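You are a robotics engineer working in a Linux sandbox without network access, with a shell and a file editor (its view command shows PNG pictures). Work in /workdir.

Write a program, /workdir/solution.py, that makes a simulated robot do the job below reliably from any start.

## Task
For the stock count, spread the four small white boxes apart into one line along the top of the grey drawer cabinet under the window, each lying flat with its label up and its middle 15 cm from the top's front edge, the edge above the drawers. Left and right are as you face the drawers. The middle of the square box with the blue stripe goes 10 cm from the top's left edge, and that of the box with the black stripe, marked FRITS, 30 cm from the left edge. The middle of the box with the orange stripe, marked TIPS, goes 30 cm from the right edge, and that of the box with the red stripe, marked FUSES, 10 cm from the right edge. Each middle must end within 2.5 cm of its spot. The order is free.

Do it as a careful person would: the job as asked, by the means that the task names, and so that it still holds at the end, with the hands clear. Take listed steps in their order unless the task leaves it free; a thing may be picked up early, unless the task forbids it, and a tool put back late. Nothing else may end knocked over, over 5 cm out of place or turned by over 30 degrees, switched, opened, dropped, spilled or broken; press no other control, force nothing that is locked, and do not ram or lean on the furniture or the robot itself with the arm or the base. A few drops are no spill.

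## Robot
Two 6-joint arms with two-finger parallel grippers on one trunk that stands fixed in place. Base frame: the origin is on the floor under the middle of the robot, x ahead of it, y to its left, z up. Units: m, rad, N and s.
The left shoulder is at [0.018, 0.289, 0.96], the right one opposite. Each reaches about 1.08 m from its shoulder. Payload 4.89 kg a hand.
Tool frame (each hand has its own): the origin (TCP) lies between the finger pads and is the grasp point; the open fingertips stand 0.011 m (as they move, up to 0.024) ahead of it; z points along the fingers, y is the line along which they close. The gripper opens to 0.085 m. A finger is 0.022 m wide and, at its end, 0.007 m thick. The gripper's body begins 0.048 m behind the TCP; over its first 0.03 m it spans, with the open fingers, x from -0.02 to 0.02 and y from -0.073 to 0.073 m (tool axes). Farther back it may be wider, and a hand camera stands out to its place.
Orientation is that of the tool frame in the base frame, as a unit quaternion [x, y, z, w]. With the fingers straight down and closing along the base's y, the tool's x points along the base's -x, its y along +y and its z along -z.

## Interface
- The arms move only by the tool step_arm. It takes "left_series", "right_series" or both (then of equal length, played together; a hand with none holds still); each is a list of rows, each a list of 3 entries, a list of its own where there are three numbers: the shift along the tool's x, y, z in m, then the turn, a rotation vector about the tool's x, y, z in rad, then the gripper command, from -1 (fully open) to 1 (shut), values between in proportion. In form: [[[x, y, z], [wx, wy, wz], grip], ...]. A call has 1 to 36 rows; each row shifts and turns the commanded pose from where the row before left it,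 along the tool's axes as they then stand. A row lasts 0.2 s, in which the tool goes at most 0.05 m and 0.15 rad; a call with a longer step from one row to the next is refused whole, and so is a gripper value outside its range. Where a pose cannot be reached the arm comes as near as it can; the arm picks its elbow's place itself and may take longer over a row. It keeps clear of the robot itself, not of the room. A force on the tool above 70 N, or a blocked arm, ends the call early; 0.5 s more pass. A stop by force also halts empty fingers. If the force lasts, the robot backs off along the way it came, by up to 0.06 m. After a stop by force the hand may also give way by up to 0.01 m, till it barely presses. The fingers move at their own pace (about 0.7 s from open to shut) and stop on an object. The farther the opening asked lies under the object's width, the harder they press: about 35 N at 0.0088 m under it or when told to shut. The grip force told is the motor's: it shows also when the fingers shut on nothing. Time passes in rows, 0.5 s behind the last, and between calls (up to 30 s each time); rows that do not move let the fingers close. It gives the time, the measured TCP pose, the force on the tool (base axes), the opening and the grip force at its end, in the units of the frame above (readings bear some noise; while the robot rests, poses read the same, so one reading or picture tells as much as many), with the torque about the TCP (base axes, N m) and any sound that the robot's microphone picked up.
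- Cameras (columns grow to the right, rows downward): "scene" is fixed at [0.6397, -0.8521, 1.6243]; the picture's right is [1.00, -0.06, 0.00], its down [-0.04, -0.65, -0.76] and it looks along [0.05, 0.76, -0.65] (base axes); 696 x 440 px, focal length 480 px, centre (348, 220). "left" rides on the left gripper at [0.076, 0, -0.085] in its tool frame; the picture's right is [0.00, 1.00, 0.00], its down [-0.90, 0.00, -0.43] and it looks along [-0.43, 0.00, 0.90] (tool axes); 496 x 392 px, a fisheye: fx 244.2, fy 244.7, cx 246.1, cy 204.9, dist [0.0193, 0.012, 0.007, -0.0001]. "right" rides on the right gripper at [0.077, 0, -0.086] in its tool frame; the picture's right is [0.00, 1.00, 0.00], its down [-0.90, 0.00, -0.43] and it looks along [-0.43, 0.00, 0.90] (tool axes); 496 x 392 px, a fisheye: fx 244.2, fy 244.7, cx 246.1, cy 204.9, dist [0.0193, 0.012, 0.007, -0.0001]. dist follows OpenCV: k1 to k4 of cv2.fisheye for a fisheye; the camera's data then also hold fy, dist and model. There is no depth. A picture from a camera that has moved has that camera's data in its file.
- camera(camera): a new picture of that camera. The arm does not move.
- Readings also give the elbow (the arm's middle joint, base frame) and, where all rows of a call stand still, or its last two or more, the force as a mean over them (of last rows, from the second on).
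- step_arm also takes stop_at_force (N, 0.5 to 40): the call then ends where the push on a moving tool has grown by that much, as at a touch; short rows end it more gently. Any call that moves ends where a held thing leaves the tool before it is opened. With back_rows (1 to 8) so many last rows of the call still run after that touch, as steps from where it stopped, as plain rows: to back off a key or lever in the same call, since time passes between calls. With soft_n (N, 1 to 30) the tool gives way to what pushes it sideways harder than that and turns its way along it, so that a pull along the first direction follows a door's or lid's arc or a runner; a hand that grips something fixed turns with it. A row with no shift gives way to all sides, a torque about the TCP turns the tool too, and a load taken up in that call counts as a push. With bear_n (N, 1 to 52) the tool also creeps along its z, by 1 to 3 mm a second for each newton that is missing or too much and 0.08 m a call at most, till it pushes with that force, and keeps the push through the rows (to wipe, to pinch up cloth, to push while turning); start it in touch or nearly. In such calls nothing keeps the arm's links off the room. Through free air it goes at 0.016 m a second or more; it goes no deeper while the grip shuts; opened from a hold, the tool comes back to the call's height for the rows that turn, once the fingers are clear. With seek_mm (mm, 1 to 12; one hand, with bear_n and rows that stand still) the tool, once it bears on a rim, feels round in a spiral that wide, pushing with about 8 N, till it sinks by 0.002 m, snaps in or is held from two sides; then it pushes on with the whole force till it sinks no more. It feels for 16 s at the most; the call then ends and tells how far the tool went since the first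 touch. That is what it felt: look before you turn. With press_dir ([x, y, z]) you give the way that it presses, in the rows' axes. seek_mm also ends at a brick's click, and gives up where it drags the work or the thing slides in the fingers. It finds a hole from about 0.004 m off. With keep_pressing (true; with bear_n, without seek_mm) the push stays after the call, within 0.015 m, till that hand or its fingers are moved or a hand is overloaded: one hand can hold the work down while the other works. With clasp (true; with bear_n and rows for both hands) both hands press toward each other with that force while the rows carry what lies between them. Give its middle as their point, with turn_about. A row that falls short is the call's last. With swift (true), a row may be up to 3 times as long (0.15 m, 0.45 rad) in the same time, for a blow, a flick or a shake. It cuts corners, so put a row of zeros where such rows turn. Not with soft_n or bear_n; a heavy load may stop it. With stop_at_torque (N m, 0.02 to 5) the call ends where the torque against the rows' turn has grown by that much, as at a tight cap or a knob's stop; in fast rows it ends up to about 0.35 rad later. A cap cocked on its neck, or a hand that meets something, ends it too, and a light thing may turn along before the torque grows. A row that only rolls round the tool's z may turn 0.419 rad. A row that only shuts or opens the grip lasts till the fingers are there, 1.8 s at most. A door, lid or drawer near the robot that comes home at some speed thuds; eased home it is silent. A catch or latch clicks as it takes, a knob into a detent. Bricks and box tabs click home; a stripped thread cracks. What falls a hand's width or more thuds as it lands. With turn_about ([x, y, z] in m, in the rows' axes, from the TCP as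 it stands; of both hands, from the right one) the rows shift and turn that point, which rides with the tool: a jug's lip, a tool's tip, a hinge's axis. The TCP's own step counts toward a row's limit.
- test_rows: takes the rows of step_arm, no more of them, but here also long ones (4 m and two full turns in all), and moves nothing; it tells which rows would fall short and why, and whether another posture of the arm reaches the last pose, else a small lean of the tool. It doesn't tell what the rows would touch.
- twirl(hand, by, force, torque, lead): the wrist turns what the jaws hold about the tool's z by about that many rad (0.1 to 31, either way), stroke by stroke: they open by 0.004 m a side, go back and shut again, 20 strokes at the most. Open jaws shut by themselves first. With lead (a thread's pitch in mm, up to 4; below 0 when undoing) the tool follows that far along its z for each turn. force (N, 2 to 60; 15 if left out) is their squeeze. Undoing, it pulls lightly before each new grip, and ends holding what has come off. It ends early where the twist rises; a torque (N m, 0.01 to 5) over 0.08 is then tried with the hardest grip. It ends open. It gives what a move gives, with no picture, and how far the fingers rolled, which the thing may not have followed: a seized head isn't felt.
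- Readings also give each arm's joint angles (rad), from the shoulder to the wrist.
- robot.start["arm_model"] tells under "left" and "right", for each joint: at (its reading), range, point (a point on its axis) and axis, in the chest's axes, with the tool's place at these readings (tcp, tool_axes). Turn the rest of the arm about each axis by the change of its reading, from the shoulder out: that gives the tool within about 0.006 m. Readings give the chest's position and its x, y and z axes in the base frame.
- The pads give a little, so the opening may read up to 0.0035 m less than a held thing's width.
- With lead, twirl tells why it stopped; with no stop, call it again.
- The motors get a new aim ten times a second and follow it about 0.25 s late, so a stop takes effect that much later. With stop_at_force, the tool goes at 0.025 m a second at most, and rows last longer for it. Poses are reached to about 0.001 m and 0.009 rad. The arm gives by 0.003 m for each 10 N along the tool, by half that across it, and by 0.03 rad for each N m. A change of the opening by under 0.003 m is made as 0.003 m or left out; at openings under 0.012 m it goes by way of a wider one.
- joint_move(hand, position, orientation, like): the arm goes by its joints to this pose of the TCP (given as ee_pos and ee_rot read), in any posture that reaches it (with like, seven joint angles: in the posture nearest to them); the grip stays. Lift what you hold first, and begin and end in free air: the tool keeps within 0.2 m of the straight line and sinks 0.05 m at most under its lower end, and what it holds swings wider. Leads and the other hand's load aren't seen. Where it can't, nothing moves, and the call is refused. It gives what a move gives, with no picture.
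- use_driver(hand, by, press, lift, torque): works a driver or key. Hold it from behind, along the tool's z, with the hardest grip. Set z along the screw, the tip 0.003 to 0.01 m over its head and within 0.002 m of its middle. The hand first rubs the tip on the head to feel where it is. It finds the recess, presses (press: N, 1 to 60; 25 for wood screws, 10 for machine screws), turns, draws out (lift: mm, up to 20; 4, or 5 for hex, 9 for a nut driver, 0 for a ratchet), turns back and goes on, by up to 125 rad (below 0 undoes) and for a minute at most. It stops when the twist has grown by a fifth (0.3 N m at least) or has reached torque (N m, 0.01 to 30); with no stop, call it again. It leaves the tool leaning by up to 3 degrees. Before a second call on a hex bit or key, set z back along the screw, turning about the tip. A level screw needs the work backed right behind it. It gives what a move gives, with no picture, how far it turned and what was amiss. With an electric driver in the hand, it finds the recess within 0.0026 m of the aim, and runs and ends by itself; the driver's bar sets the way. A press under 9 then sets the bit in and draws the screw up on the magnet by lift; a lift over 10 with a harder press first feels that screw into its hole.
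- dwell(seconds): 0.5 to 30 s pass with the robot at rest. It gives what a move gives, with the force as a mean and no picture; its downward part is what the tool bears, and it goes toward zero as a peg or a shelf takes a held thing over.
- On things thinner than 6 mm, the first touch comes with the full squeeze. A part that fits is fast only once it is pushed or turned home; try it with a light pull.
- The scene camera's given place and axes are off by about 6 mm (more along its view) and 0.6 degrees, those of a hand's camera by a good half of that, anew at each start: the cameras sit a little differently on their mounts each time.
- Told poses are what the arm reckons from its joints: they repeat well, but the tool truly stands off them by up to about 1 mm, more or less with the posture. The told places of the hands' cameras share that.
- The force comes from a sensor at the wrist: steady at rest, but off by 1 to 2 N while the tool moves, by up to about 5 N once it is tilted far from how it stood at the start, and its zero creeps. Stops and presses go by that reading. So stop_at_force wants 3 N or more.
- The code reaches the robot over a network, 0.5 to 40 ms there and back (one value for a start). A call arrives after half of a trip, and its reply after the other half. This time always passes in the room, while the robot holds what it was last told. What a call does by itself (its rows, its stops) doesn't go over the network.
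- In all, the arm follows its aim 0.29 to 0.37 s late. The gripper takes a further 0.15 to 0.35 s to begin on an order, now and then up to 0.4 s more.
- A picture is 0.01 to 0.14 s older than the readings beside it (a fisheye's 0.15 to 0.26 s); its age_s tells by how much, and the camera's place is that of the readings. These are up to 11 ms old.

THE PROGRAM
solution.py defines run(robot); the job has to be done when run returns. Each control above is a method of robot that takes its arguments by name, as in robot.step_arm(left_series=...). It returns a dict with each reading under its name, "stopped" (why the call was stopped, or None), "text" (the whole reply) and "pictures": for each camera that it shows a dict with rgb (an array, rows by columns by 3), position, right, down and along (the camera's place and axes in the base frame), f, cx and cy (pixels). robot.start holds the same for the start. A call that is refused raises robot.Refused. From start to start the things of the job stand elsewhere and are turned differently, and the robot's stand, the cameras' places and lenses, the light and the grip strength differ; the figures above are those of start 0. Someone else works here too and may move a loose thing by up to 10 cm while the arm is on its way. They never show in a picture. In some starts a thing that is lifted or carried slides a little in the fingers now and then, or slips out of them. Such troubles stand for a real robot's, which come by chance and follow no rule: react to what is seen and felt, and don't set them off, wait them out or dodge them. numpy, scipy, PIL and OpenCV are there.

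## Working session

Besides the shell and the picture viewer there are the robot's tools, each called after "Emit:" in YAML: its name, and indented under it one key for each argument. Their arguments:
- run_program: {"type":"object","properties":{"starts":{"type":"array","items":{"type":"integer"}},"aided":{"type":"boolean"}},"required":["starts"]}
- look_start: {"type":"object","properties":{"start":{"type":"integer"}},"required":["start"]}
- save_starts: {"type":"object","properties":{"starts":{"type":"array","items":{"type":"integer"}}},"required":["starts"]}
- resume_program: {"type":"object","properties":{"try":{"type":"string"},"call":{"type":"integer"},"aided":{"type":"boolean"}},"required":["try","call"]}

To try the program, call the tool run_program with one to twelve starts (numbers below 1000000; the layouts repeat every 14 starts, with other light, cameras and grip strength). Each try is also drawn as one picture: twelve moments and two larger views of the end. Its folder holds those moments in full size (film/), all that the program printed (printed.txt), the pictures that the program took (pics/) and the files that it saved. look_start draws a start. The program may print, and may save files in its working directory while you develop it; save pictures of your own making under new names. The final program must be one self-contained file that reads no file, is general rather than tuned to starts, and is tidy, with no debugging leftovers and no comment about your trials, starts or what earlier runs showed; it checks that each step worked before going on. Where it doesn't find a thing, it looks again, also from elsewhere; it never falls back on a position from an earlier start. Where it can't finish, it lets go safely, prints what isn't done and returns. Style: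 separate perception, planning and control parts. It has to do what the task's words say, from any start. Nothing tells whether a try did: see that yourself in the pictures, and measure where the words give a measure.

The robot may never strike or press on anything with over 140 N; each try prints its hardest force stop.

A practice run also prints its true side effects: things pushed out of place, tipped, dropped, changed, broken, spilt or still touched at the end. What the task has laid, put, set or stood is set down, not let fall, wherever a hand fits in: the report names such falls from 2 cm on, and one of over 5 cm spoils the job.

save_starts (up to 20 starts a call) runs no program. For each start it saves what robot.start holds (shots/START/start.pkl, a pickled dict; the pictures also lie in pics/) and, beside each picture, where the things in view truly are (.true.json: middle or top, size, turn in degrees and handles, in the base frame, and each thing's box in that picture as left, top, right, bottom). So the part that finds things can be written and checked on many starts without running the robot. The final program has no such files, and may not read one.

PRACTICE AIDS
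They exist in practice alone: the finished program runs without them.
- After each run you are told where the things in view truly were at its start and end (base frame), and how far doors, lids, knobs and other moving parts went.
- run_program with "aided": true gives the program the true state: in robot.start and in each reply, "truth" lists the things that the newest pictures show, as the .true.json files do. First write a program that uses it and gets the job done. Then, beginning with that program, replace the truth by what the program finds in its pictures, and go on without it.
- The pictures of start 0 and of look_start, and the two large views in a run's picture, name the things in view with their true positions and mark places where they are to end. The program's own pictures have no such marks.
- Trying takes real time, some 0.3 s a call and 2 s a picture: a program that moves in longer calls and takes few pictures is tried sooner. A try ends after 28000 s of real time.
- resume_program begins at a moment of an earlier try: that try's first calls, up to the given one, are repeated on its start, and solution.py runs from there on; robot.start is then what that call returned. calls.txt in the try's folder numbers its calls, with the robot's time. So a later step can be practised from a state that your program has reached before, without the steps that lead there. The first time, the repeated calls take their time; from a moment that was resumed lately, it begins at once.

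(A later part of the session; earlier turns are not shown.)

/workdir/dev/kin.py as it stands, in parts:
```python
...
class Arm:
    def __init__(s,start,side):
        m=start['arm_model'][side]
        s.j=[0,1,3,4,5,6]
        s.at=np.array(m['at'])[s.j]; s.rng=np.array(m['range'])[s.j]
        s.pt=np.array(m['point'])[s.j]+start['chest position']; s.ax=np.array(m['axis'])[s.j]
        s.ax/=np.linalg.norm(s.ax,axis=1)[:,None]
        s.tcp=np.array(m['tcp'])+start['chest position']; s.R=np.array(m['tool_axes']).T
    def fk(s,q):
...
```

```bash
cd /workdir; mkdir -p src; cat > src/a_head.py <<'E'
"""Spread four small boxes into one line along the top of the drawer cabinet.

The program has three parts. Perception calibrates the hand cameras and finds the
cabinet top and the boxes in pictures. Planning chooses the order of the moves, the arm,
the grasp and the route. Control moves the arms and checks every step. Positions are in
the base frame and in metres, angles in radians, unless a name says otherwise.
"""
import heapq
import itertools
import math
from dataclasses import dataclass, replace

import cv2
import numpy as np
from scipy.ndimage import map_coordinates
from scipy.optimize import minimize
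from scipy.spatial.transform import Rotation


# --------------------------------------------------------------------------------------
# The job and the things in it
# --------------------------------------------------------------------------------------

@dataclass(frozen=True)
class Kind:
    """One of the boxes: its size, its label and where it belongs."""
    name: str
    size: tuple        # along the stripe, across the stripe, height
    stripe: tuple      # RGB
    title: tuple       # width and height of the lettering, and its offset from the middle
    edge: str          # the edge of the top that its spot is measured from
    from_edge: float


KINDS = (
    Kind("MEMBRANES", (0.07, 0.07, 0.030), (40, 90, 190), (0.060, 0.0065, 0.014), "left", 0.10),
    Kind("FRITS", (0.07, 0.05, 0.025), (35, 35, 35), (0.060, 0.0140, 0.010), "left", 0.30),
    Kind("TIPS", (0.07, 0.05, 0.025), (240, 135, 30), (0.054, 0.0170, 0.010), "right", 0.30),
    Kind("FUSES", (0.07, 0.05, 0.025), (205, 35, 35), (0.060, 0.0130, 0.010), "right", 0.10),
)
FROM_FRONT = 0.15
TOLERANCE = 0.025
GOOD_ENOUGH = 0.010            # a box this near to its spot is left alone

TOP_WIDTH, TOP_DEPTH, TOP_HEIGHT = 0.80, 0.42, 0.93
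DRAWER_LIP = 0.012             # the drawer fronts stand out this far, just under the top
WALL_GAP = 0.012               # between the top's back edge and the wall

SIDES = ("left", "right")
FULL_OPENING = 0.085


def heading(yaw):
    return np.array([math.cos(yaw), math.sin(yaw)])


def turn(yaw):
    c, s = math.cos(yaw), math.sin(yaw)
    return np.array([[c, -s], [s, c]])


def wrap(angle, period=2 * math.pi):
    return (angle + period / 2) % period - period / 2


def lift_to(xy, z):
    """Points of the ground plan, put at height z."""
    xy = np.asarray(xy, float)
    return np.concatenate([xy, np.broadcast_to(z, xy.shape[:-1])[..., None]], axis=-1)


@dataclass(frozen=True, eq=False)
class Top:
    """The cabinet top. Its own axes run from the middle of its front edge back and left."""
    front: np.ndarray
    yaw: float

    def to_base(self, back_left):
        return self.front + np.asarray(back_left) @ turn(self.yaw).T

    def to_own(self, xy):
        return (np.asarray(xy) - self.front) @ turn(self.yaw)

    def inset(self, xy):
        """How far points lie inside the top's outline."""
        own = self.to_own(xy)
        back, left = own[..., 0], own[..., 1]
        return np.minimum(np.minimum(back, TOP_DEPTH - back), TOP_WIDTH / 2 - np.abs(left))

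    def spot(self, kind):
        """Where a box belongs; the front edge is taken at the middle of the drawers' lip."""
        left = (TOP_WIDTH / 2 - kind.from_edge) * (1 if kind.edge == "left" else -1)
        return self.to_base([FROM_FRONT - DRAWER_LIP / 2, left])


@dataclass(frozen=True, eq=False)
class Box:
    """A box lying label up; yaw is the reading direction of its label."""
    kind: Kind
    xy: np.ndarray
    yaw: float

    def distance(self, points):
        """Signed distance to the box from points in space, or in the ground plan."""
        size = self.kind.size
        out = np.abs((points[..., :2] - self.xy) @ turn(self.yaw)) - np.array(size[:2]) / 2
        if points.shape[-1] == 3:
            out = np.concatenate([out, points[..., 2:] - TOP_HEIGHT - size[2]], axis=-1)
        return np.linalg.norm(np.maximum(out, 0), axis=-1) + np.minimum(out.max(axis=-1), 0)

    def outline(self):
        ring = np.array([[1, 1], [1, 0], [1, -1], [0, -1], [-1, -1], [-1, 0], [-1, 1], [0, 1]])
        return self.xy + (ring * self.kind.size[:2] / 2) @ turn(self.yaw).T


@dataclass(frozen=True, eq=False)
class Pose:
    """A tool pose with level jaws: the fingers point down and lean out towards yaw."""
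    position: np.ndarray
    yaw: float
    lean: float

    @property
    def axes(self):
        cy, sy = math.cos(self.yaw), math.sin(self.yaw)
        cl, sl = math.cos(self.lean), math.sin(self.lean)
        return np.array([[-cy * cl, -sy, cy * sl], [-sy * cl, cy, sy * sl], [-sl, 0.0, -cl]])

    def raised(self, height):
        return replace(self, position=self.position + [0.0, 0.0, height])

    def backed(self, distance):
        return replace(self, position=self.position - distance * self.axes[:, 2])

    def towards(self, other, share):
        return Pose(self.position + share * (other.position - self.position),
                    self.yaw + share * (other.yaw - self.yaw),
                    self.lean + share * (other.lean - self.lean))


def fingertip_reach(opening):
    """How far the fingertips stand ahead of the TCP; they swing forward as they close."""
    return 0.0245 - 0.0135 * ((opening - 0.01) / 0.075) ** 2


def hand_blocks(opening):
    """The gripper as blocks in the tool frame, each a range in x, y and z."""
    tip, inner = fingertip_reach(opening), opening / 2
    blocks = [((-0.020, 0.020), (-0.073, 0.073), (-0.078, -0.048))]
    for s in (-1, 1):
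        blocks += [((-0.011, 0.011), (s * inner, s * (inner + 0.008)), (tip - 0.012, tip)),
                   ((-0.011, 0.011), (s * inner, s * (inner + 0.013)), (tip - 0.038, tip - 0.012)),
                   ((-0.018, 0.018), (s * inner * 0.6, s * (inner + 0.028)), (-0.05, tip - 0.038))]
    return blocks


def block_points(block, counts):
    spans = [np.linspace(low, high, n) for (low, high), n in zip(block, counts)]
    return np.stack(np.meshgrid(*spans), axis=-1).reshape(-1, 3)

E
cat > src/c_plan.py <<'E'

# --------------------------------------------------------------------------------------
# Planning
# --------------------------------------------------------------------------------------

LEANS = np.radians([0, 12, 20, 27, 33, 40])   # the back of the top is reached only by leaning
TIP_CLEARANCE = 0.0035         # fingertips over the top
JAW_PLAY = 0.014               # opening beyond the box's width
HOVER = 0.065                  # back along the fingers, where the hand looks before and after
CARRY_HEIGHT = 0.040           # just over the other boxes
CAMERA_BLOCK = ((0.060, 0.095), (-0.016, 0.016), (-0.110, -0.078))


class Reach:
    """Which tool poses an arm can take with its elbow still a little bent."""

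    LEAST_BEND = 0.42
    MOST_ROLL = math.radians(115)

    def __init__(self, start, side):
        model = start["arm_model"][side]
        point = np.array(model["point"]) + start["chest position"]
        across = np.array(model["axis"][1])

        def in_plane(a, b):
            return np.linalg.norm(np.cross(point[b] - point[a], across))

        self.base = point[0]
        self.offset = float((point[5] - point[0]) @ across)
        self.span = (in_plane(1, 3) + in_plane(3, 4)) * math.cos(self.LEAST_BEND / 2)
        self.wrist = in_plane(4, 6) / math.sqrt(2) if False else float(
            abs((point[6] - point[5]) @ model["axis"][5]))
        flange = np.array(model["tcp"]) + start["chest position"] - point[5]
        self.tool = float(flange @ model["tool_axes"][2])

    def spare(self, pose):
        """How much farther the arm could stretch at this pose; below zero it is out of reach."""
        sl = math.sin(pose.lean)
        zx, zy, zz = math.cos(pose.yaw) * sl, math.sin(pose.yaw) * sl, -math.cos(pose.lean)
        x, y, z = (pose.position - self.base).tolist()
        x, y, z = x - self.tool * zx, y - self.tool * zy, z - self.tool * zz
        radial = math.sqrt(max(x * x + y * y - self.offset ** 2, 1e-6))
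        pan = math.atan2(y, x) - math.atan2(self.offset, radial)
        if abs(pose.yaw - pan) > self.MOST_ROLL:
            return -1.0
        pitch = math.atan2(zx * math.cos(pan) + zy * math.sin(pan), -zz)
        return self.span - math.hypot(radial - self.wrist * math.cos(pitch),
                                      z - self.wrist * math.sin(pitch))


@dataclass(frozen=True)
class Grasp:
    """How a hand holds a box, relative to the box."""
    side: str
    quarter: int       # quarter turns from the box's yaw to the tool's
    lean: float
    shift: float       # off the middle, along the gripped faces

    def width(self, kind):
        return kind.size[1 - self.quarter % 2]

    def opening(self, kind):
        return min(self.width(kind) + JAW_PLAY, FULL_OPENING)

    def pose(self, box):
        yaw = wrap(box.yaw + self.quarter * math.pi / 2)
        height = (TIP_CLEARANCE + fingertip_reach(self.width(box.kind) - 0.003)
                  * math.cos(self.lean) + 0.011 * math.sin(self.lean))
        pads_ahead = (height - 0.6 * box.kind.size[2]) * math.tan(self.lean)
        xy = box.xy + (self.shift - pads_ahead) * heading(yaw)
        return Pose(np.append(xy, TOP_HEIGHT + height), yaw, self.lean)


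@dataclass(frozen=True, eq=False)
class Move:
    """Carrying one box; cost counts in plain moves."""
    source: Box
    target: Box
    grasp: Grasp
    via: np.ndarray
    cost: float

    def carry_poses(self):
        start = self.grasp.pose(self.source).raised(CARRY_HEIGHT)
        end = self.grasp.pose(self.target).raised(CARRY_HEIGHT)
        first = np.linalg.norm(self.via - self.source.xy)
        share = first / (first + np.linalg.norm(self.target.xy - self.via) + 1e-9)
        middle = start.towards(end, share)
        detour = self.via - (self.source.xy + share * (self.target.xy - self.source.xy))
        return [start, replace(middle, position=middle.position + np.append(detour, 0)), end]


class Planner:
    """Finds a short sequence of moves, with boxes set aside where they are in the way."""

    def __init__(self, top, reaches):
        self.top = top
        self.reaches = reaches
        self.hands = {}
        self.vias = top.to_base(list(itertools.product(np.arange(0.08, 0.33, 0.03),
                                                       np.arange(-0.28, 0.29, 0.04))))
        self.lay_bys = top.to_base([(0.14, -0.2), (0.14, 0.2), (0.14, 0.0), (0.24, -0.2),
                                    (0.24, 0.2), (0.24, -0.08), (0.24, 0.08), (0.09, 0.0)])

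    def error(self, box):
        return float(np.linalg.norm(box.xy - self.top.spot(box.kind)))

    def hand_clearance(self, grasp, box, others):
        """The least gap between the open hand at a box and the other boxes or the wall."""
        opening = grasp.opening(box.kind)
        if opening not in self.hands:
            blocks = hand_blocks(opening) + [CAMERA_BLOCK]
            self.hands[opening] = np.vstack([block_points(b, (5, 2, 3)) for b in blocks])
        pose = grasp.pose(box)
        points = pose.position + self.hands[opening] @ pose.axes.T
        gap = TOP_DEPTH + WALL_GAP - 0.008 - self.top.to_own(points[:, :2])[:, 0].max()
        for other in others:
            if np.linalg.norm(other.xy - box.xy) < 0.19:
                gap = min(gap, other.distance(points).min())
        return gap

    def stance_cost(self, grasp, box, others):
        """The risk of having the hand at a box in this grasp; infinite if it cannot be."""
        pose, reach = grasp.pose(box), self.reaches[grasp.side]
        if min(reach.spare(pose.raised(CARRY_HEIGHT)), reach.spare(pose.backed(HOVER))) < 0:
            return math.inf
        gap = self.hand_clearance(grasp, box, others)
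        if gap < 0.001:
            return math.inf
        return 1.5 * max(0.0, 1 - gap / 0.009) ** 2 + 0.04 * abs(pose.yaw - self.top.yaw)

    def grasps(self, box, others):
        """The possible grasps with their costs, cheapest first."""
        found = []
        for side, quarter, lean in itertools.product(SIDES, range(4), LEANS):
            for shift in (0.0, -0.008, 0.008):
                grasp = Grasp(side, quarter, float(lean), shift)
                cost = self.stance_cost(grasp, box, others)
                if cost < math.inf:
                    narrow = 0.1 * (grasp.width(box.kind) > 0.06)
                    found.append((cost + narrow + 2.5 * lean ** 4 + 15 * abs(shift), grasp))
                    if cost < 0.12:
                        break
        return sorted(found, key=lambda item: item[0])

    def routes(self, box, end, others):
        """Via points with their costs, cheapest first. Passing over a box or near the
        top's rim costs most: a box that slips there does not land flat on the top."""
        vias = np.vstack([(box.xy + end) / 2, self.vias])
        share = np.linspace(0.04, 0.96, 12)[:, None, None]
        radius = 0.5 * math.hypot(*box.kind.size[:2])
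        cost = 0.0
        for terminal in (box.xy, end):
            points = terminal + share * (vias - terminal)
            risk = np.maximum(0, 1 - self.top.inset(points) / (radius + 0.04))
            for other in others:
                risk += np.clip(1 - other.distance(points) / radius, 0, 1)
            cost += np.linalg.norm(vias - terminal, axis=1) * (0.6 + 18 * risk.mean(axis=0))
        return [(cost[i], vias[i]) for i in np.argsort(cost)[:25]]

    def best_move(self, box, end, others, grasps):
        """The cheapest way to bring a box to the point end, or None."""
        if not grasps or any(other.distance(end) < 0.045 for other in others):
            return None
        routes = self.routes(box, end, others)
        best = None
        for grasp_cost, grasp in grasps:
            if best and 1 + grasp_cost + routes[0][0] >= best.cost:
                break
            reach = self.reaches[grasp.side]
            for degrees in (0, 90, -90, 30, -30, 55, -55):
                yaw = self.top.yaw + math.radians(degrees) - grasp.quarter * math.pi / 2
                target = Box(box.kind, end, wrap(yaw))
                cost = 1 + grasp_cost + 0.15 * (degrees % 90 != 0)
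                if best and cost + routes[0][0] >= best.cost:
                    continue
                cost += self.stance_cost(grasp, target, others)
                if cost == math.inf or not self.has_room(target, others):
                    continue
                for route_cost, via in routes:
                    move = Move(box, target, grasp, via, cost + route_cost)
                    if best and move.cost >= best.cost:
                        break
                    a, b, c = move.carry_poses()
                    if all(reach.spare(p) > -0.003 for p in (b, a.towards(b, 0.5), b.towards(c, 0.5))):
                        best = move
                        break
        return best

    @staticmethod
    def has_room(box, others):
        return all(min(other.distance(box.outline()).min(), box.distance(other.outline()).min())
                   > 0.012 for other in others)

    def plan(self, boxes, budget=400):
        """Moves that bring all boxes to their spots, else those that get the farthest.

        A best-first search; a move is worked out only when its turn in the queue comes.
        """
        def open_kinds(layout):
            return [kind for kind, box in layout.items() if self.error(box) > GOOD_ENOUGH]

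        def expand(layout, moves, cost):
            grasps, left = {}, open_kinds(layout)
            for kind in left:
                ends = [(self.top.spot(kind), len(left) - 1)]
                ends += [(xy, len(left)) for xy in self.lay_bys
                         if np.linalg.norm(xy - layout[kind].xy) > 0.03]
                for end, remaining in ends:
                    guess = cost + 1.1 + 0.6 * np.linalg.norm(end - layout[kind].xy)
                    heapq.heappush(queue, (guess + 1.8 * remaining, next(serial), cost, moves,
                                           layout, (kind, end, grasps)))

        queue, serial = [], itertools.count()
        farthest = (len(open_kinds(boxes)), [])
        expand(boxes, [], 0.0)
        while queue and budget:
            _, _, cost, moves, layout, pending = heapq.heappop(queue)
            if pending is None:
                if not open_kinds(layout):
                    return moves
                expand(layout, moves, cost)
                continue
            kind, end, grasps = pending
            others = [box for k, box in layout.items() if k != kind]
            if kind not in grasps:
                grasps[kind] = self.grasps(layout[kind], others)
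            move = self.best_move(layout[kind], end, others, grasps[kind])
            if move:
                budget -= 1
                layout, moves, cost = {**layout, kind: move.target}, moves + [move], cost + move.cost
                remaining = len(open_kinds(layout))
                if remaining < farthest[0]:
                    farthest = (remaining, moves)
                heapq.heappush(queue, (cost + 1.8 * remaining, next(serial), cost, moves,
                                       layout, None))
        return farthest[1]

E
python3 - <<'E'
s=open('/workdir/src/c_plan.py').read()
s=s.replace('''in_plane(4, 6) / math.sqrt(2) if False else float(
            abs((point[6] - point[5]) @ model["axis"][5]))''','''float(abs((point[6] - point[5]) @ model["axis"][5]))''')
open('/workdir/src/c_plan.py','w').write(s)
E
cat > dev/tplan.py <<'E'
import pickle,json,time,sys
exec(open('src/a_head.py').read()+open('src/c_plan.py').read())
from dev.kin import Arm
N={'membrane box':KINDS[0],'frits box':KINDS[1],'tips box':KINDS[2],'fuses box':KINDS[3]}
def load(s):
    st=pickle.load(open(f'shots/{s}/start.pkl','rb'))
    T=json.load(open(f'shots/{s}/pics/000_scene.true.json'))['things']
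    t=[x for x in T if 'top' in x][0]['top']
    top=Top(np.array([t[0]-0.2,t[1]]),0.0)
    boxes={N[x['name']]:Box(N[x['name']],np.array(x['centre'][:2]),np.radians(x['yaw'])) for x in T if x['name'] in N}
    return st,top,boxes
if __name__=='__main__':
  for s in range(14):
    st,top,boxes=load(s)
    R={h:Reach(st,h) for h in SIDES}
    if s==0: print(vars(R['left']),vars(R['right']))
    pl=Planner(top,R);t=time.time();mv=pl.plan(boxes)
    print(s,'%.1fs'%(time.time()-t),len(mv),'%.1f'%sum(m.cost for m in mv))
    for m in mv:
        a=Arm(st,m.grasp.side);el=[]
        for p in m.carry_poses():
            q=a.ik(p.position,p.axes,a.at);el.append(None if q is None else round(float(q[2]),2))
        a,b,c=m.carry_poses()
        if s<5: print('   ',m.source.kind.name,m.grasp.side,'w%.2f lean %d sh %.3f yaw %d->%d'%(m.grasp.width(m.source.kind),round(np.degrees(m.grasp.lean)),m.grasp.shift,np.degrees(a.yaw),np.degrees(c.yaw)),top.to_own(m.via).round(2),top.to_own(m.target.xy).round(2),'%.2f'%m.cost,el)
E
python3 -m dev.tplan
```

```text
{'base': array([0.0602, 0.42  , 0.96  ]), 'offset': -0.1339711, 'span': np.float64(0.7991158755101869), 'wrist': 0.09996558000000001, 'tool': 0.2420369000000002} {'base': array([ 0.0602, -0.42  ,  0.96  ]), 'offset': 0.13403539, 'span': np.float64(0.7990891660212748), 'wrist': 0.09995181, 'tool': 0.24207005999999998}
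0 0.1s 5 6.4
    MEMBRANES right w0.07 lean 27 sh 0.000 yaw 0->0 [0.32 0.04] [0.14 0.3 ] 1.75 [1.21, 0.67, 0.61]
    FUSES right w0.05 lean 12 sh 0.000 yaw 99->0 [ 0.23 -0.08] [ 0.14 -0.3 ] 1.29 [0.54, 0.95, 1.52]
    TIPS left w0.05 lean 12 sh 0.000 yaw 54->0 [0.18 0.05] [0.24 0.08] 1.12 [0.64, 0.6, 0.45]
    FRITS right w0.05 lean 0 sh 0.000 yaw 0->0 [0.14 0.02] [0.14 0.1 ] 1.09 [1.13, 0.98, 0.77]
    TIPS right w0.05 lean 12 sh 0.000 yaw 0->0 [ 0.19 -0.01] [ 0.14 -0.1 ] 1.13 [0.63, 1.09, 1.4]
1 0.1s 5 6.4
    FUSES right w0.07 lean 20 sh 0.000 yaw 29->0 [ 0.32 -0.08] [ 0.14 -0.3 ] 1.73 [0.6, 0.58, 1.62]
    MEMBRANES left w0.07 lean 20 sh 0.000 yaw -27->0 [0.2  0.12] [0.14 0.3 ] 1.38 [0.72, 1.25, 1.61]
    FRITS right w0.05 lean 12 sh 0.000 yaw 0->0 [ 0.18 -0.06] [ 0.24 -0.08] 1.08 [1.21, 1.03, 0.8]
    TIPS right w0.05 lean 0 sh 0.000 yaw 0->0 [ 0.13 -0.03] [ 0.14 -0.1 ] 1.09 [0.75, 0.91, 1.02]
    FRITS right w0.05 lean 12 sh 0.000 yaw 0->0 [0.19 0.01] [0.14 0.1 ] 1.13 [0.8, 0.8, 0.72]
2 0.1s 5 6.7
    FRITS right w0.05 lean 0 sh 0.000 yaw -72->0 [ 0.13 -0.12] [ 0.14 -0.2 ] 1.14 [0.85, 0.97, 1.04]
    TIPS right w0.05 lean 12 sh 0.000 yaw 0->0 [ 0.15 -0.03] [ 0.14 -0.1 ] 1.09 [0.77, 0.99, 1.15]
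    MEMBRANES left w0.07 lean 33 sh -0.008 yaw -26->0 [0.17 0.  ] [0.14 0.3 ] 1.76 [0.49, 1.1, 1.63]
    FRITS right w0.05 lean 12 sh 0.000 yaw 0->0 [ 0.26 -0.16] [0.14 0.1 ] 1.30 [1.29, 0.65, 0.65]
    FUSES right w0.07 lean 27 sh 0.000 yaw -4->0 [ 0.23 -0.12] [ 0.14 -0.3 ] 1.45 [0.55, 1.11, 1.59]
3 0.1s 5 7.0
    FRITS right w0.05 lean 0 sh 0.000 yaw 0->0 [ 0.14 -0.2 ] [ 0.14 -0.2 ] 1.10 [0.84, 1.04, 1.04]
    TIPS right w0.05 lean 0 sh 0.000 yaw 0->0 [ 0.14 -0.03] [ 0.14 -0.1 ] 1.08 [0.6, 0.77, 0.88]
    MEMBRANES left w0.07 lean 40 sh 0.000 yaw -9->0 [0.17 0.  ] [0.14 0.3 ] 1.94 [0.55, 1.12, 1.68]
    FRITS right w0.05 lean 12 sh 0.000 yaw 0->0 [ 0.26 -0.16] [0.14 0.1 ] 1.29 [1.29, 0.65, 0.64]
    FUSES right w0.07 lean 33 sh 0.000 yaw -16->0 [ 0.23 -0.12] [ 0.14 -0.3 ] 1.61 [0.52, 1.18, 1.67]
4 0.1s 5 7.2
    TIPS left w0.05 lean 12 sh 0.000 yaw 0->0 [0.14 0.13] [0.14 0.2 ] 1.09 [0.87, 1.04, 1.17]
    FRITS left w0.05 lean 12 sh 0.000 yaw 15->0 [0.14 0.03] [0.14 0.1 ] 1.10 [0.47, 0.77, 0.96]
    FUSES right w0.05 lean 27 sh 0.000 yaw 0->0 [0.14 0.  ] [ 0.14 -0.3 ] 1.44 [0.5, 1.25, 1.59]
    TIPS left w0.05 lean 27 sh 0.000 yaw 0->0 [0.26 0.16] [ 0.14 -0.1 ] 1.71 [1.43, 0.87, 0.61]
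    MEMBRANES left w0.07 lean 40 sh 0.000 yaw 0->0 [0.23 0.16] [0.14 0.3 ] 1.91 [0.54, 1.21, 1.68]
5 0.2s 5 6.8
6 0.1s 5 6.2
7 0.2s 5 6.4
8 0.2s 5 6.3
9 0.2s 5 6.2
10 0.1s 5 6.3
11 0.1s 4 6.8
12 0.2s 5 6.3
13 0.1s 5 6.3
```

```bash
cd /workdir; cat > src/d_control.py <<'E'

# --------------------------------------------------------------------------------------
# Control
# --------------------------------------------------------------------------------------

TRAVEL_HEIGHT = 0.085          # an empty hand's TCP over the top
TOUCH_FORCE = 4.0
SQUEEZE = 0.010                # the opening asked lies this far under the box's width


class Trouble(Exception):
    """The job cannot be taken further."""


class Arms:
    """Moves the two hands through poses and keeps their latest readings."""

    def __init__(self, robot):
        self.robot = robot
        self.readings = dict(robot.start)
        self.asked = {side: FULL_OPENING for side in SIDES}

    def frame(self, side):
        return (np.array(self.readings[f"{side}_ee_pos"], float),
                Rotation.from_quat(self.readings[f"{side}_ee_rot"]).as_matrix())

    def pose(self, side):
        position, axes = self.frame(side)
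        yaw = math.atan2(-axes[0, 1], axes[1, 1])
        return Pose(position, yaw, math.atan2(axes[:2, 2] @ heading(yaw), -axes[2, 2]))

    def opening(self, side):
        return self.readings[f"{side}_grip_width"]

    def rows(self, side, path, stride):
        position, axes = self.frame(side)
        grip = 1 - 2 * self.asked[side] / FULL_OPENING
        rows, previous = [], self.pose(side)
        for pose in path:
            swing = Rotation.from_matrix(axes.T @ pose.axes).magnitude()
            count = math.ceil(max(np.linalg.norm(pose.position - position) / stride,
                                  swing / min(0.12, 4 * stride + 0.02), 1))
            for i in range(1, count + 1):
                step = previous.towards(pose, i / count)
                rows.append([(axes.T @ (step.position - position)).tolist(),
                             Rotation.from_matrix(axes.T @ step.axes).as_rotvec().tolist(), grip])
                position, axes = step.position, step.axes
            previous = pose
        return rows

    def follow(self, paths, stride=0.04, settle=2, **options):
        """Takes each hand through its list of poses. Returns why it was stopped, or None."""
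        series = {side: self.rows(side, path, stride) for side, path in paths.items()}
        length = max(len(rows) for rows in series.values()) + settle
        for side, rows in series.items():
            still = [[0.0] * 3, [0.0] * 3, 1 - 2 * self.asked[side] / FULL_OPENING]
            rows += [still] * (length - len(rows))
        for first in range(0, length, 36):
            part = {f"{side}_series": rows[first:first + 36] for side, rows in series.items()}
            reply = self.robot.step_arm(**part, **options)
            self.readings.update(reply)
            if reply["stopped"]:
                return reply["stopped"]
        return None

    def set_opening(self, side, opening):
        self.asked[side] = opening
        self.follow({side: []}, settle=3)

    def is_at(self, side, pose, within=0.003):
        position, axes = self.frame(side)
        return (np.linalg.norm(position - pose.position) < within
                and Rotation.from_matrix(axes.T @ pose.axes).magnitude() < 12 * within)

    def travel(self, goals, opening=FULL_OPENING):
        """Brings empty hands to their poses, passing well over the boxes."""
        level = TOP_HEIGHT + TRAVEL_HEIGHT

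        def above(pose):
            return pose.backed(max(0.0, level - pose.position[2]) / math.cos(pose.lean))

        low = {side: [above(self.pose(side))] for side in goals
               if self.pose(side).position[2] < level - 0.015}
        if low:
            self.follow(low, stride=0.03, settle=0)
        for side in goals:
            self.asked[side] = opening
        self.follow({side: [above(goal), goal] if goal.position[2] < level else [goal]
                     for side, goal in goals.items()})
        astray = {side: [goal] for side, goal in goals.items() if not self.is_at(side, goal)}
        if astray:
            self.follow(astray, stride=0.02)
        return all(self.is_at(side, goal, 0.006) for side, goal in goals.items())


class Job:
    """Looks, plans and moves box after box until a fresh look finds them all in place."""

    def __init__(self, robot):
        self.robot = robot
        self.arms = Arms(robot)
        self.reaches = {side: Reach(robot.start, side) for side in SIDES}
        self.top = self.planner = None
        self.boxes = {}

    def look(self, camera):
        return self.robot.camera(camera=camera)

    def rest_pose(self, side):
        return Pose(self.reaches[side].base + [0.40, 0.0, 0.24], 0.0, 0.0)

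    def survey_pose(self, side):
        xy = self.top.to_base([0.10, 0.17 if side == "left" else -0.17])
        return Pose(np.append(xy, TOP_HEIGHT + 0.25), self.top.yaw, math.radians(13))

    def see(self, reply):
        for t in reply["truth"]:
            for k in KINDS:
                if t["name"][:4].upper() == k.name[:4]:
                    self.boxes[k] = Box(k, np.array(t["centre"][:2]), math.radians(t["yaw"]))
                    self.z[k] = t["centre"][2], t["tilt"]

    def survey(self):
        self.look("scene")
        self.arms.travel({side: self.survey_pose(side) for side in SIDES})
        for camera in SIDES:
            self.see(self.look(camera))

    def carry_out(self, move):
        kind, grasp, side = move.source.kind, move.grasp, move.grasp.side
        arms = self.arms
        other = SIDES[1 - SIDES.index(side)]
        if not arms.is_at(other, self.rest_pose(other), 0.05):
            arms.travel({other: self.rest_pose(other)})
        print("move", kind.name, grasp, move.cost)
        ok = arms.travel({side: grasp.pose(move.source).backed(HOVER)}, grasp.opening(kind))
        self.see(self.look(side))
        if not ok or np.linalg.norm(self.boxes[kind].xy - move.source.xy) > 0.008:
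            print("moved", ok, self.boxes[kind].xy - move.source.xy)
            return False
        move = replace(move, source=self.boxes[kind])
        pose = grasp.pose(move.source)
        arms.follow({side: [pose.backed(0.04)]}, stride=0.02, settle=1)
        stop = arms.follow({side: [pose]}, stride=0.005, stop_at_force=5.0)
        self.see(self.look(side))
        if stop or np.linalg.norm(self.boxes[kind].xy - move.source.xy) > 0.005:
            print("descent", stop, self.boxes[kind].xy - move.source.xy)
            return False
        arms.set_opening(side, grasp.width(kind) - SQUEEZE)
        print("grip", arms.opening(side), arms.readings[side + "_gripper_force"], arms.readings[side + "_wrist_force"])
        poses = move.carry_poses()
        stop = arms.follow({side: poses[:1]}, stride=0.015, settle=0)
        stop = stop or arms.follow({side: poses[1:]}, stride=0.025)
        print("carried", stop, arms.opening(side))
        self.see(self.look(side))
        print("in hand", (self.boxes[kind].xy - move.target.xy).round(4), self.z[kind], round(math.degrees(wrap(self.boxes[kind].yaw - move.target.yaw)), 1))
        if stop or arms.opening(side) < grasp.width(kind) - 0.006:
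            print("LOST", arms.readings["text"])
            return False
        pose = grasp.pose(move.target)
        arms.follow({side: [pose.raised(0.022)]}, stride=0.01, settle=0)
        stop = arms.follow({side: [pose.raised(-0.0015)]}, stride=0.0025, stop_at_force=TOUCH_FORCE)
        print("down", stop, (arms.pose(side).position - pose.position).round(4), arms.readings[side + "_wrist_force"])
        arms.set_opening(side, grasp.opening(kind))
        arms.follow({side: [arms.pose(side).backed(HOVER)]}, stride=0.02)
        self.see(self.look(side))
        print("placed", (self.boxes[kind].xy - move.target.xy).round(4), self.z[kind])
        return np.linalg.norm(self.boxes[kind].xy - move.target.xy) < 0.01

    def do(self):
        self.z = {}
        t = [x for x in self.robot.start["truth"] if "top" in x][0]["top"]
        self.top = Top(np.array([t[0] - 0.2, t[1]]), 0.0)
        self.planner = Planner(self.top, self.reaches)
        self.see(self.robot.start)
        self.survey()
        for _ in range(6):
            moves = self.planner.plan(self.boxes)
            if not moves:
                break
            for move in moves:
                if not self.carry_out(move):
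                    break
            self.survey()
        self.arms.travel({side: self.rest_pose(side) for side in SIDES})
        self.look("scene")


def run(robot):
    Job(robot).do()
E
cat > src/z_shim.py <<'E'


_run = run
def run(robot):
    import pickle
    log = [dict(robot.start)]
    last = dict(robot.start)
    class Spy:
        start = robot.start
        Refused = robot.Refused
        def step_arm(self, **k):
            r = robot.step_arm(**k); last.update(r); return r
        def camera(self, **k):
            r = robot.camera(**k)
            log.append({**{a: b for a, b in last.items() if a not in ("text", "arm_model")}, **r})
            return r
        def __getattr__(self, n):
            return getattr(robot, n)
    try:
        _run(Spy())
    finally:
        pickle.dump(log, open("log.pkl", "wb"))
E
cat src/a_head.py src/c_plan.py src/d_control.py src/z_shim.py > solution.py
```

```text
(no output)
```

Emit:
run_program:
  starts: [0,3]
  aided: true

```text
start 0: the program ran to its end; ended at 129 s after 83 calls; force stops 0; side effects: none; picture: runs/004_start0/film.png
truly, at the start (base frame, m): membrane box middle [0.871, -0.165, 0.945], turned -180.0 degrees; archive cabinet top top [0.816, -0.1, 0.93], turned -90.0 degrees; fuses box middle [0.841, -0.054, 0.942], turned -80.0 degrees; frits box middle [0.756, -0.155, 0.942], turned -180.0 degrees; tips box middle [0.736, -0.072, 0.942], turned -126.0 degrees
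truly, at the end (base frame, m): membrane box middle [0.761, 0.199, 0.945], turned 180.0 degrees; archive cabinet top top [0.816, -0.1, 0.93], turned -90.0 degrees; fuses box middle [0.76, -0.4, 0.942], turned 180.0 degrees; frits box middle [0.761, 0.0, 0.942], turned 180.0 degrees; tips box middle [0.761, -0.2, 0.942], turned 180.0 degrees
truly, parts that move: archive jan drawer slides from 0 (shut) to 300 (open) mm: 0 at the start, 0 to 0 on the way, 0 at the end; archive jul drawer slides from 0 (shut) to 300 (open) mm: 0 at the start, 0 to 0 on the way, 0 at the end; archive aug drawer slides from 0 (shut) to 300 (open) mm: 0 at the start, 0 to 0 on the way, 0 at the end; archive feb drawer slides from 0 (shut) to 300 (open) mm: 0 at the start, 0 to 0 on the way, 0 at the end; archive sep drawer slides from 0 (shut) to 300 (open) mm: 0 at the start, 0 to 0 on the way, 0 at the end; archive mar drawer slides from 0 (shut) to 300 (open) mm: 0 at the start, 0 to 0 on the way, 0 at the end
move MEMBRANES Grasp(side='right', quarter=2, lean=0.47123889803846897, shift=0.0) 1.7528889653659028
grip 0.0683 27.4 [1.2, -1.0, -1.3]
carried None 0.0683
in hand [ 0.002 -0.   ] (0.985, 0) 0.0
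down None [ 0.0005 -0.0009 -0.0002] [1.0, -1.3, 0.9]
placed [ 0.001 -0.001] (0.945, 0)
move FUSES Grasp(side='right', quarter=2, lean=0.20943951023931956, shift=0.0) 1.2920100575938847
grip 0.05 29.3 [0.6, 0.8, 0.1]
carried None 0.05
in hand [-0.003  0.   ] (0.983, 0) 0.0
down stopped in row 12 (right hand): the force on the tool changed by as much as was asked; the commanded pose now lies on the row's line, as far along as the tool got [-0.0002  0.     -0.0001] [0.6, -0.9, -0.3]
placed [0. 0.] (0.942, 0)
move TIPS Grasp(side='left', quarter=2, lean=0.20943951023931956, shift=0.0) 1.120978794402743
grip 0.0493 26.3 [-0.1, -0.5, 1.2]
carried None 0.0493
in hand [0.    0.001] (0.983, 1) 0.0
down stopped in row 12 (left hand): the force on the tool changed by as much as was asked; the commanded pose now lies on the row's line, as far along as the tool got [-0.0004 -0.0001  0.0001] [0.0, -0.5, 0.9]
placed [0. 0.] (0.942, 0)
move FRITS Grasp(side='right', quarter=2, lean=0.0, shift=0.0) 1.0930309625877321
grip 0.0486 31.5 [-0.3, 0.0, 0.6]
carried None 0.0486
in hand [0.    0.001] (0.982, 0) 0.0
down stopped in row 12 (right hand): the force on the tool changed by as much as was asked; the commanded pose now lies on the row's line, as far along as the tool got [ 0.     -0.0003  0.0002] [0.0, -0.4, 0.5]
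placed [ 0.001 -0.   ] (0.942, 0)
move TIPS Grasp(side='right', quarter=2, lean=0.20943951023931956, shift=0.0) 1.1272103254831607
grip 0.0486 27.8 [0.0, -0.2, -0.3]
carried None 0.0486
in hand [0. 0.] (0.982, 0) 0.0
down None [ 0.0006 -0.0001  0.0006] [0.0, -1.0, 2.0]
placed [0.001 0.   ] (0.942, 0)

start 3: the program ran to its end; ended at 133 s after 91 calls; force stops 0; side effects: none; picture: runs/004_start3/film.png
truly, at the start (base frame, m): membrane box middle [0.912, -0.112, 0.945], turned -9.0 degrees; archive cabinet top top [0.866, -0.05, 0.93], turned -90.0 degrees; fuses box middle [0.929, -0.003, 0.942], turned 74.0 degrees; frits box middle [0.794, -0.09, 0.942], turned 180.0 degrees; tips box middle [0.794, -0.01, 0.942], turned 180.0 degrees; archive jul drawer middle [0.772, -0.247, 0.829], slid to 0.0 (shut 0.0, open 0.3)
truly, at the end (base frame, m): membrane box middle [0.811, 0.249, 0.945], turned 0.0 degrees; archive cabinet top top [0.866, -0.05, 0.93], turned -90.0 degrees; fuses box middle [0.81, -0.349, 0.942], turned 90.0 degrees; frits box middle [0.809, 0.049, 0.942], turned 180.0 degrees; tips box middle [0.811, -0.15, 0.942], turned 179.0 degrees
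truly, parts that move: archive jul drawer slides from 0 (shut) to 300 (open) mm: 0 at the start, 0 to 0 on the way, 0 at the end; archive jan drawer slides from 0 (shut) to 300 (open) mm: 0 at the start, 0 to 0 on the way, 0 at the end; archive aug drawer slides from 0 (shut) to 300 (open) mm: 0 at the start, 0 to 0 on the way, 0 at the end; archive feb drawer slides from 0 (shut) to 300 (open) mm: 0 at the start, 0 to 0 on the way, 0 at the end; archive sep drawer slides from 0 (shut) to 300 (open) mm: 0 at the start, 0 to 0 on the way, 0 at the end; archive mar drawer slides from 0 (shut) to 300 (open) mm: 0 at the start, 0 to 0 on the way, 0 at the end
move FRITS Grasp(side='right', quarter=2, lean=0.0, shift=0.0) 1.0962696213766316
grip 0.0491 18.9 [0.2, 0.5, 0.3]
carried None 0.0491
in hand [-0.001  0.   ] (0.983, 1) 0.0
down None [-0.0007  0.0002  0.0005] [-0.1, 0.1, 2.0]
placed [-0.001  0.   ] (0.942, 0)
move TIPS Grasp(side='right', quarter=2, lean=0.0, shift=0.0) 1.084546791778281
moved True [-0.024  0.094]
move TIPS Grasp(side='right', quarter=2, lean=0.20943951023931956, shift=0.0) 1.153530022963308
grip 0.0491 18.6 [-0.3, 0.8, 0.2]
carried None 0.0491
in hand [0. 0.] (0.981, 0) 0.0
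down None [0.0006 0.0005 0.0002] [0.8, 0.7, 2.5]
placed [0.001 0.   ] (0.942, 0)
move MEMBRANES Grasp(side='left', quarter=0, lean=0.6981317007977318, shift=0.0) 1.939674223483582
grip 0.0687 22.3 [-1.8, 0.3, -1.1]
carried None 0.0687
in hand [ 0.002 -0.001] (0.986, 1) 0.0
down stopped in row 12 (left hand): the force on the tool changed by as much as was asked; the commanded pose now lies on the row's line, as far along as the tool got [ 0.0004 -0.0003 -0.0002] [-1.5, 0.7, 0.1]
placed [ 0.001 -0.001] (0.945, 0)
move FRITS Grasp(side='right', quarter=2, lean=0.20943951023931956, shift=0.0) 1.2865524259954475
grip 0.0491 18.4 [-0.1, 1.0, 0.6]
carried None 0.0491
in hand [ 0.001 -0.   ] (0.981, 1) 0.0
down stopped in row 11 (right hand): the force on the tool changed by as much as was asked; the commanded pose now lies on the row's line, as far along as the tool got [-0.0001 -0.001   0.0028] [0.2, 0.8, -1.0]
placed [-0.001 -0.001] (0.942, 0)
move FUSES Grasp(side='right', quarter=3, lean=0.5759586531581288, shift=0.0) 1.6081105492747687
grip 0.07 19.6 [1.0, 1.6, -0.7]
carried None 0.07
in hand [0. 0.] (0.983, 0) 0.0
down stopped in row 1 (right hand): the held thing left the tool; the commanded pose is now the measured one [0.0005 0.     0.0223] [1.4, 2.3, 0.9]
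placed [0.    0.001] (0.942, 0)
```

```bash
cd /workdir; python3 - <<'E'
s=open('src/z_shim.py').read()
s=s.replace("    try:\n        _run(Spy())","    import contextlib\n    try:\n        with open('out.txt','w') as f, contextlib.redirect_stdout(f):\n            _run(Spy())")
open('src/z_shim.py','w').write(s)
E
cat src/a_head.py src/c_plan.py src/d_control.py src/z_shim.py > solution.py
```

```text
(no output)
```

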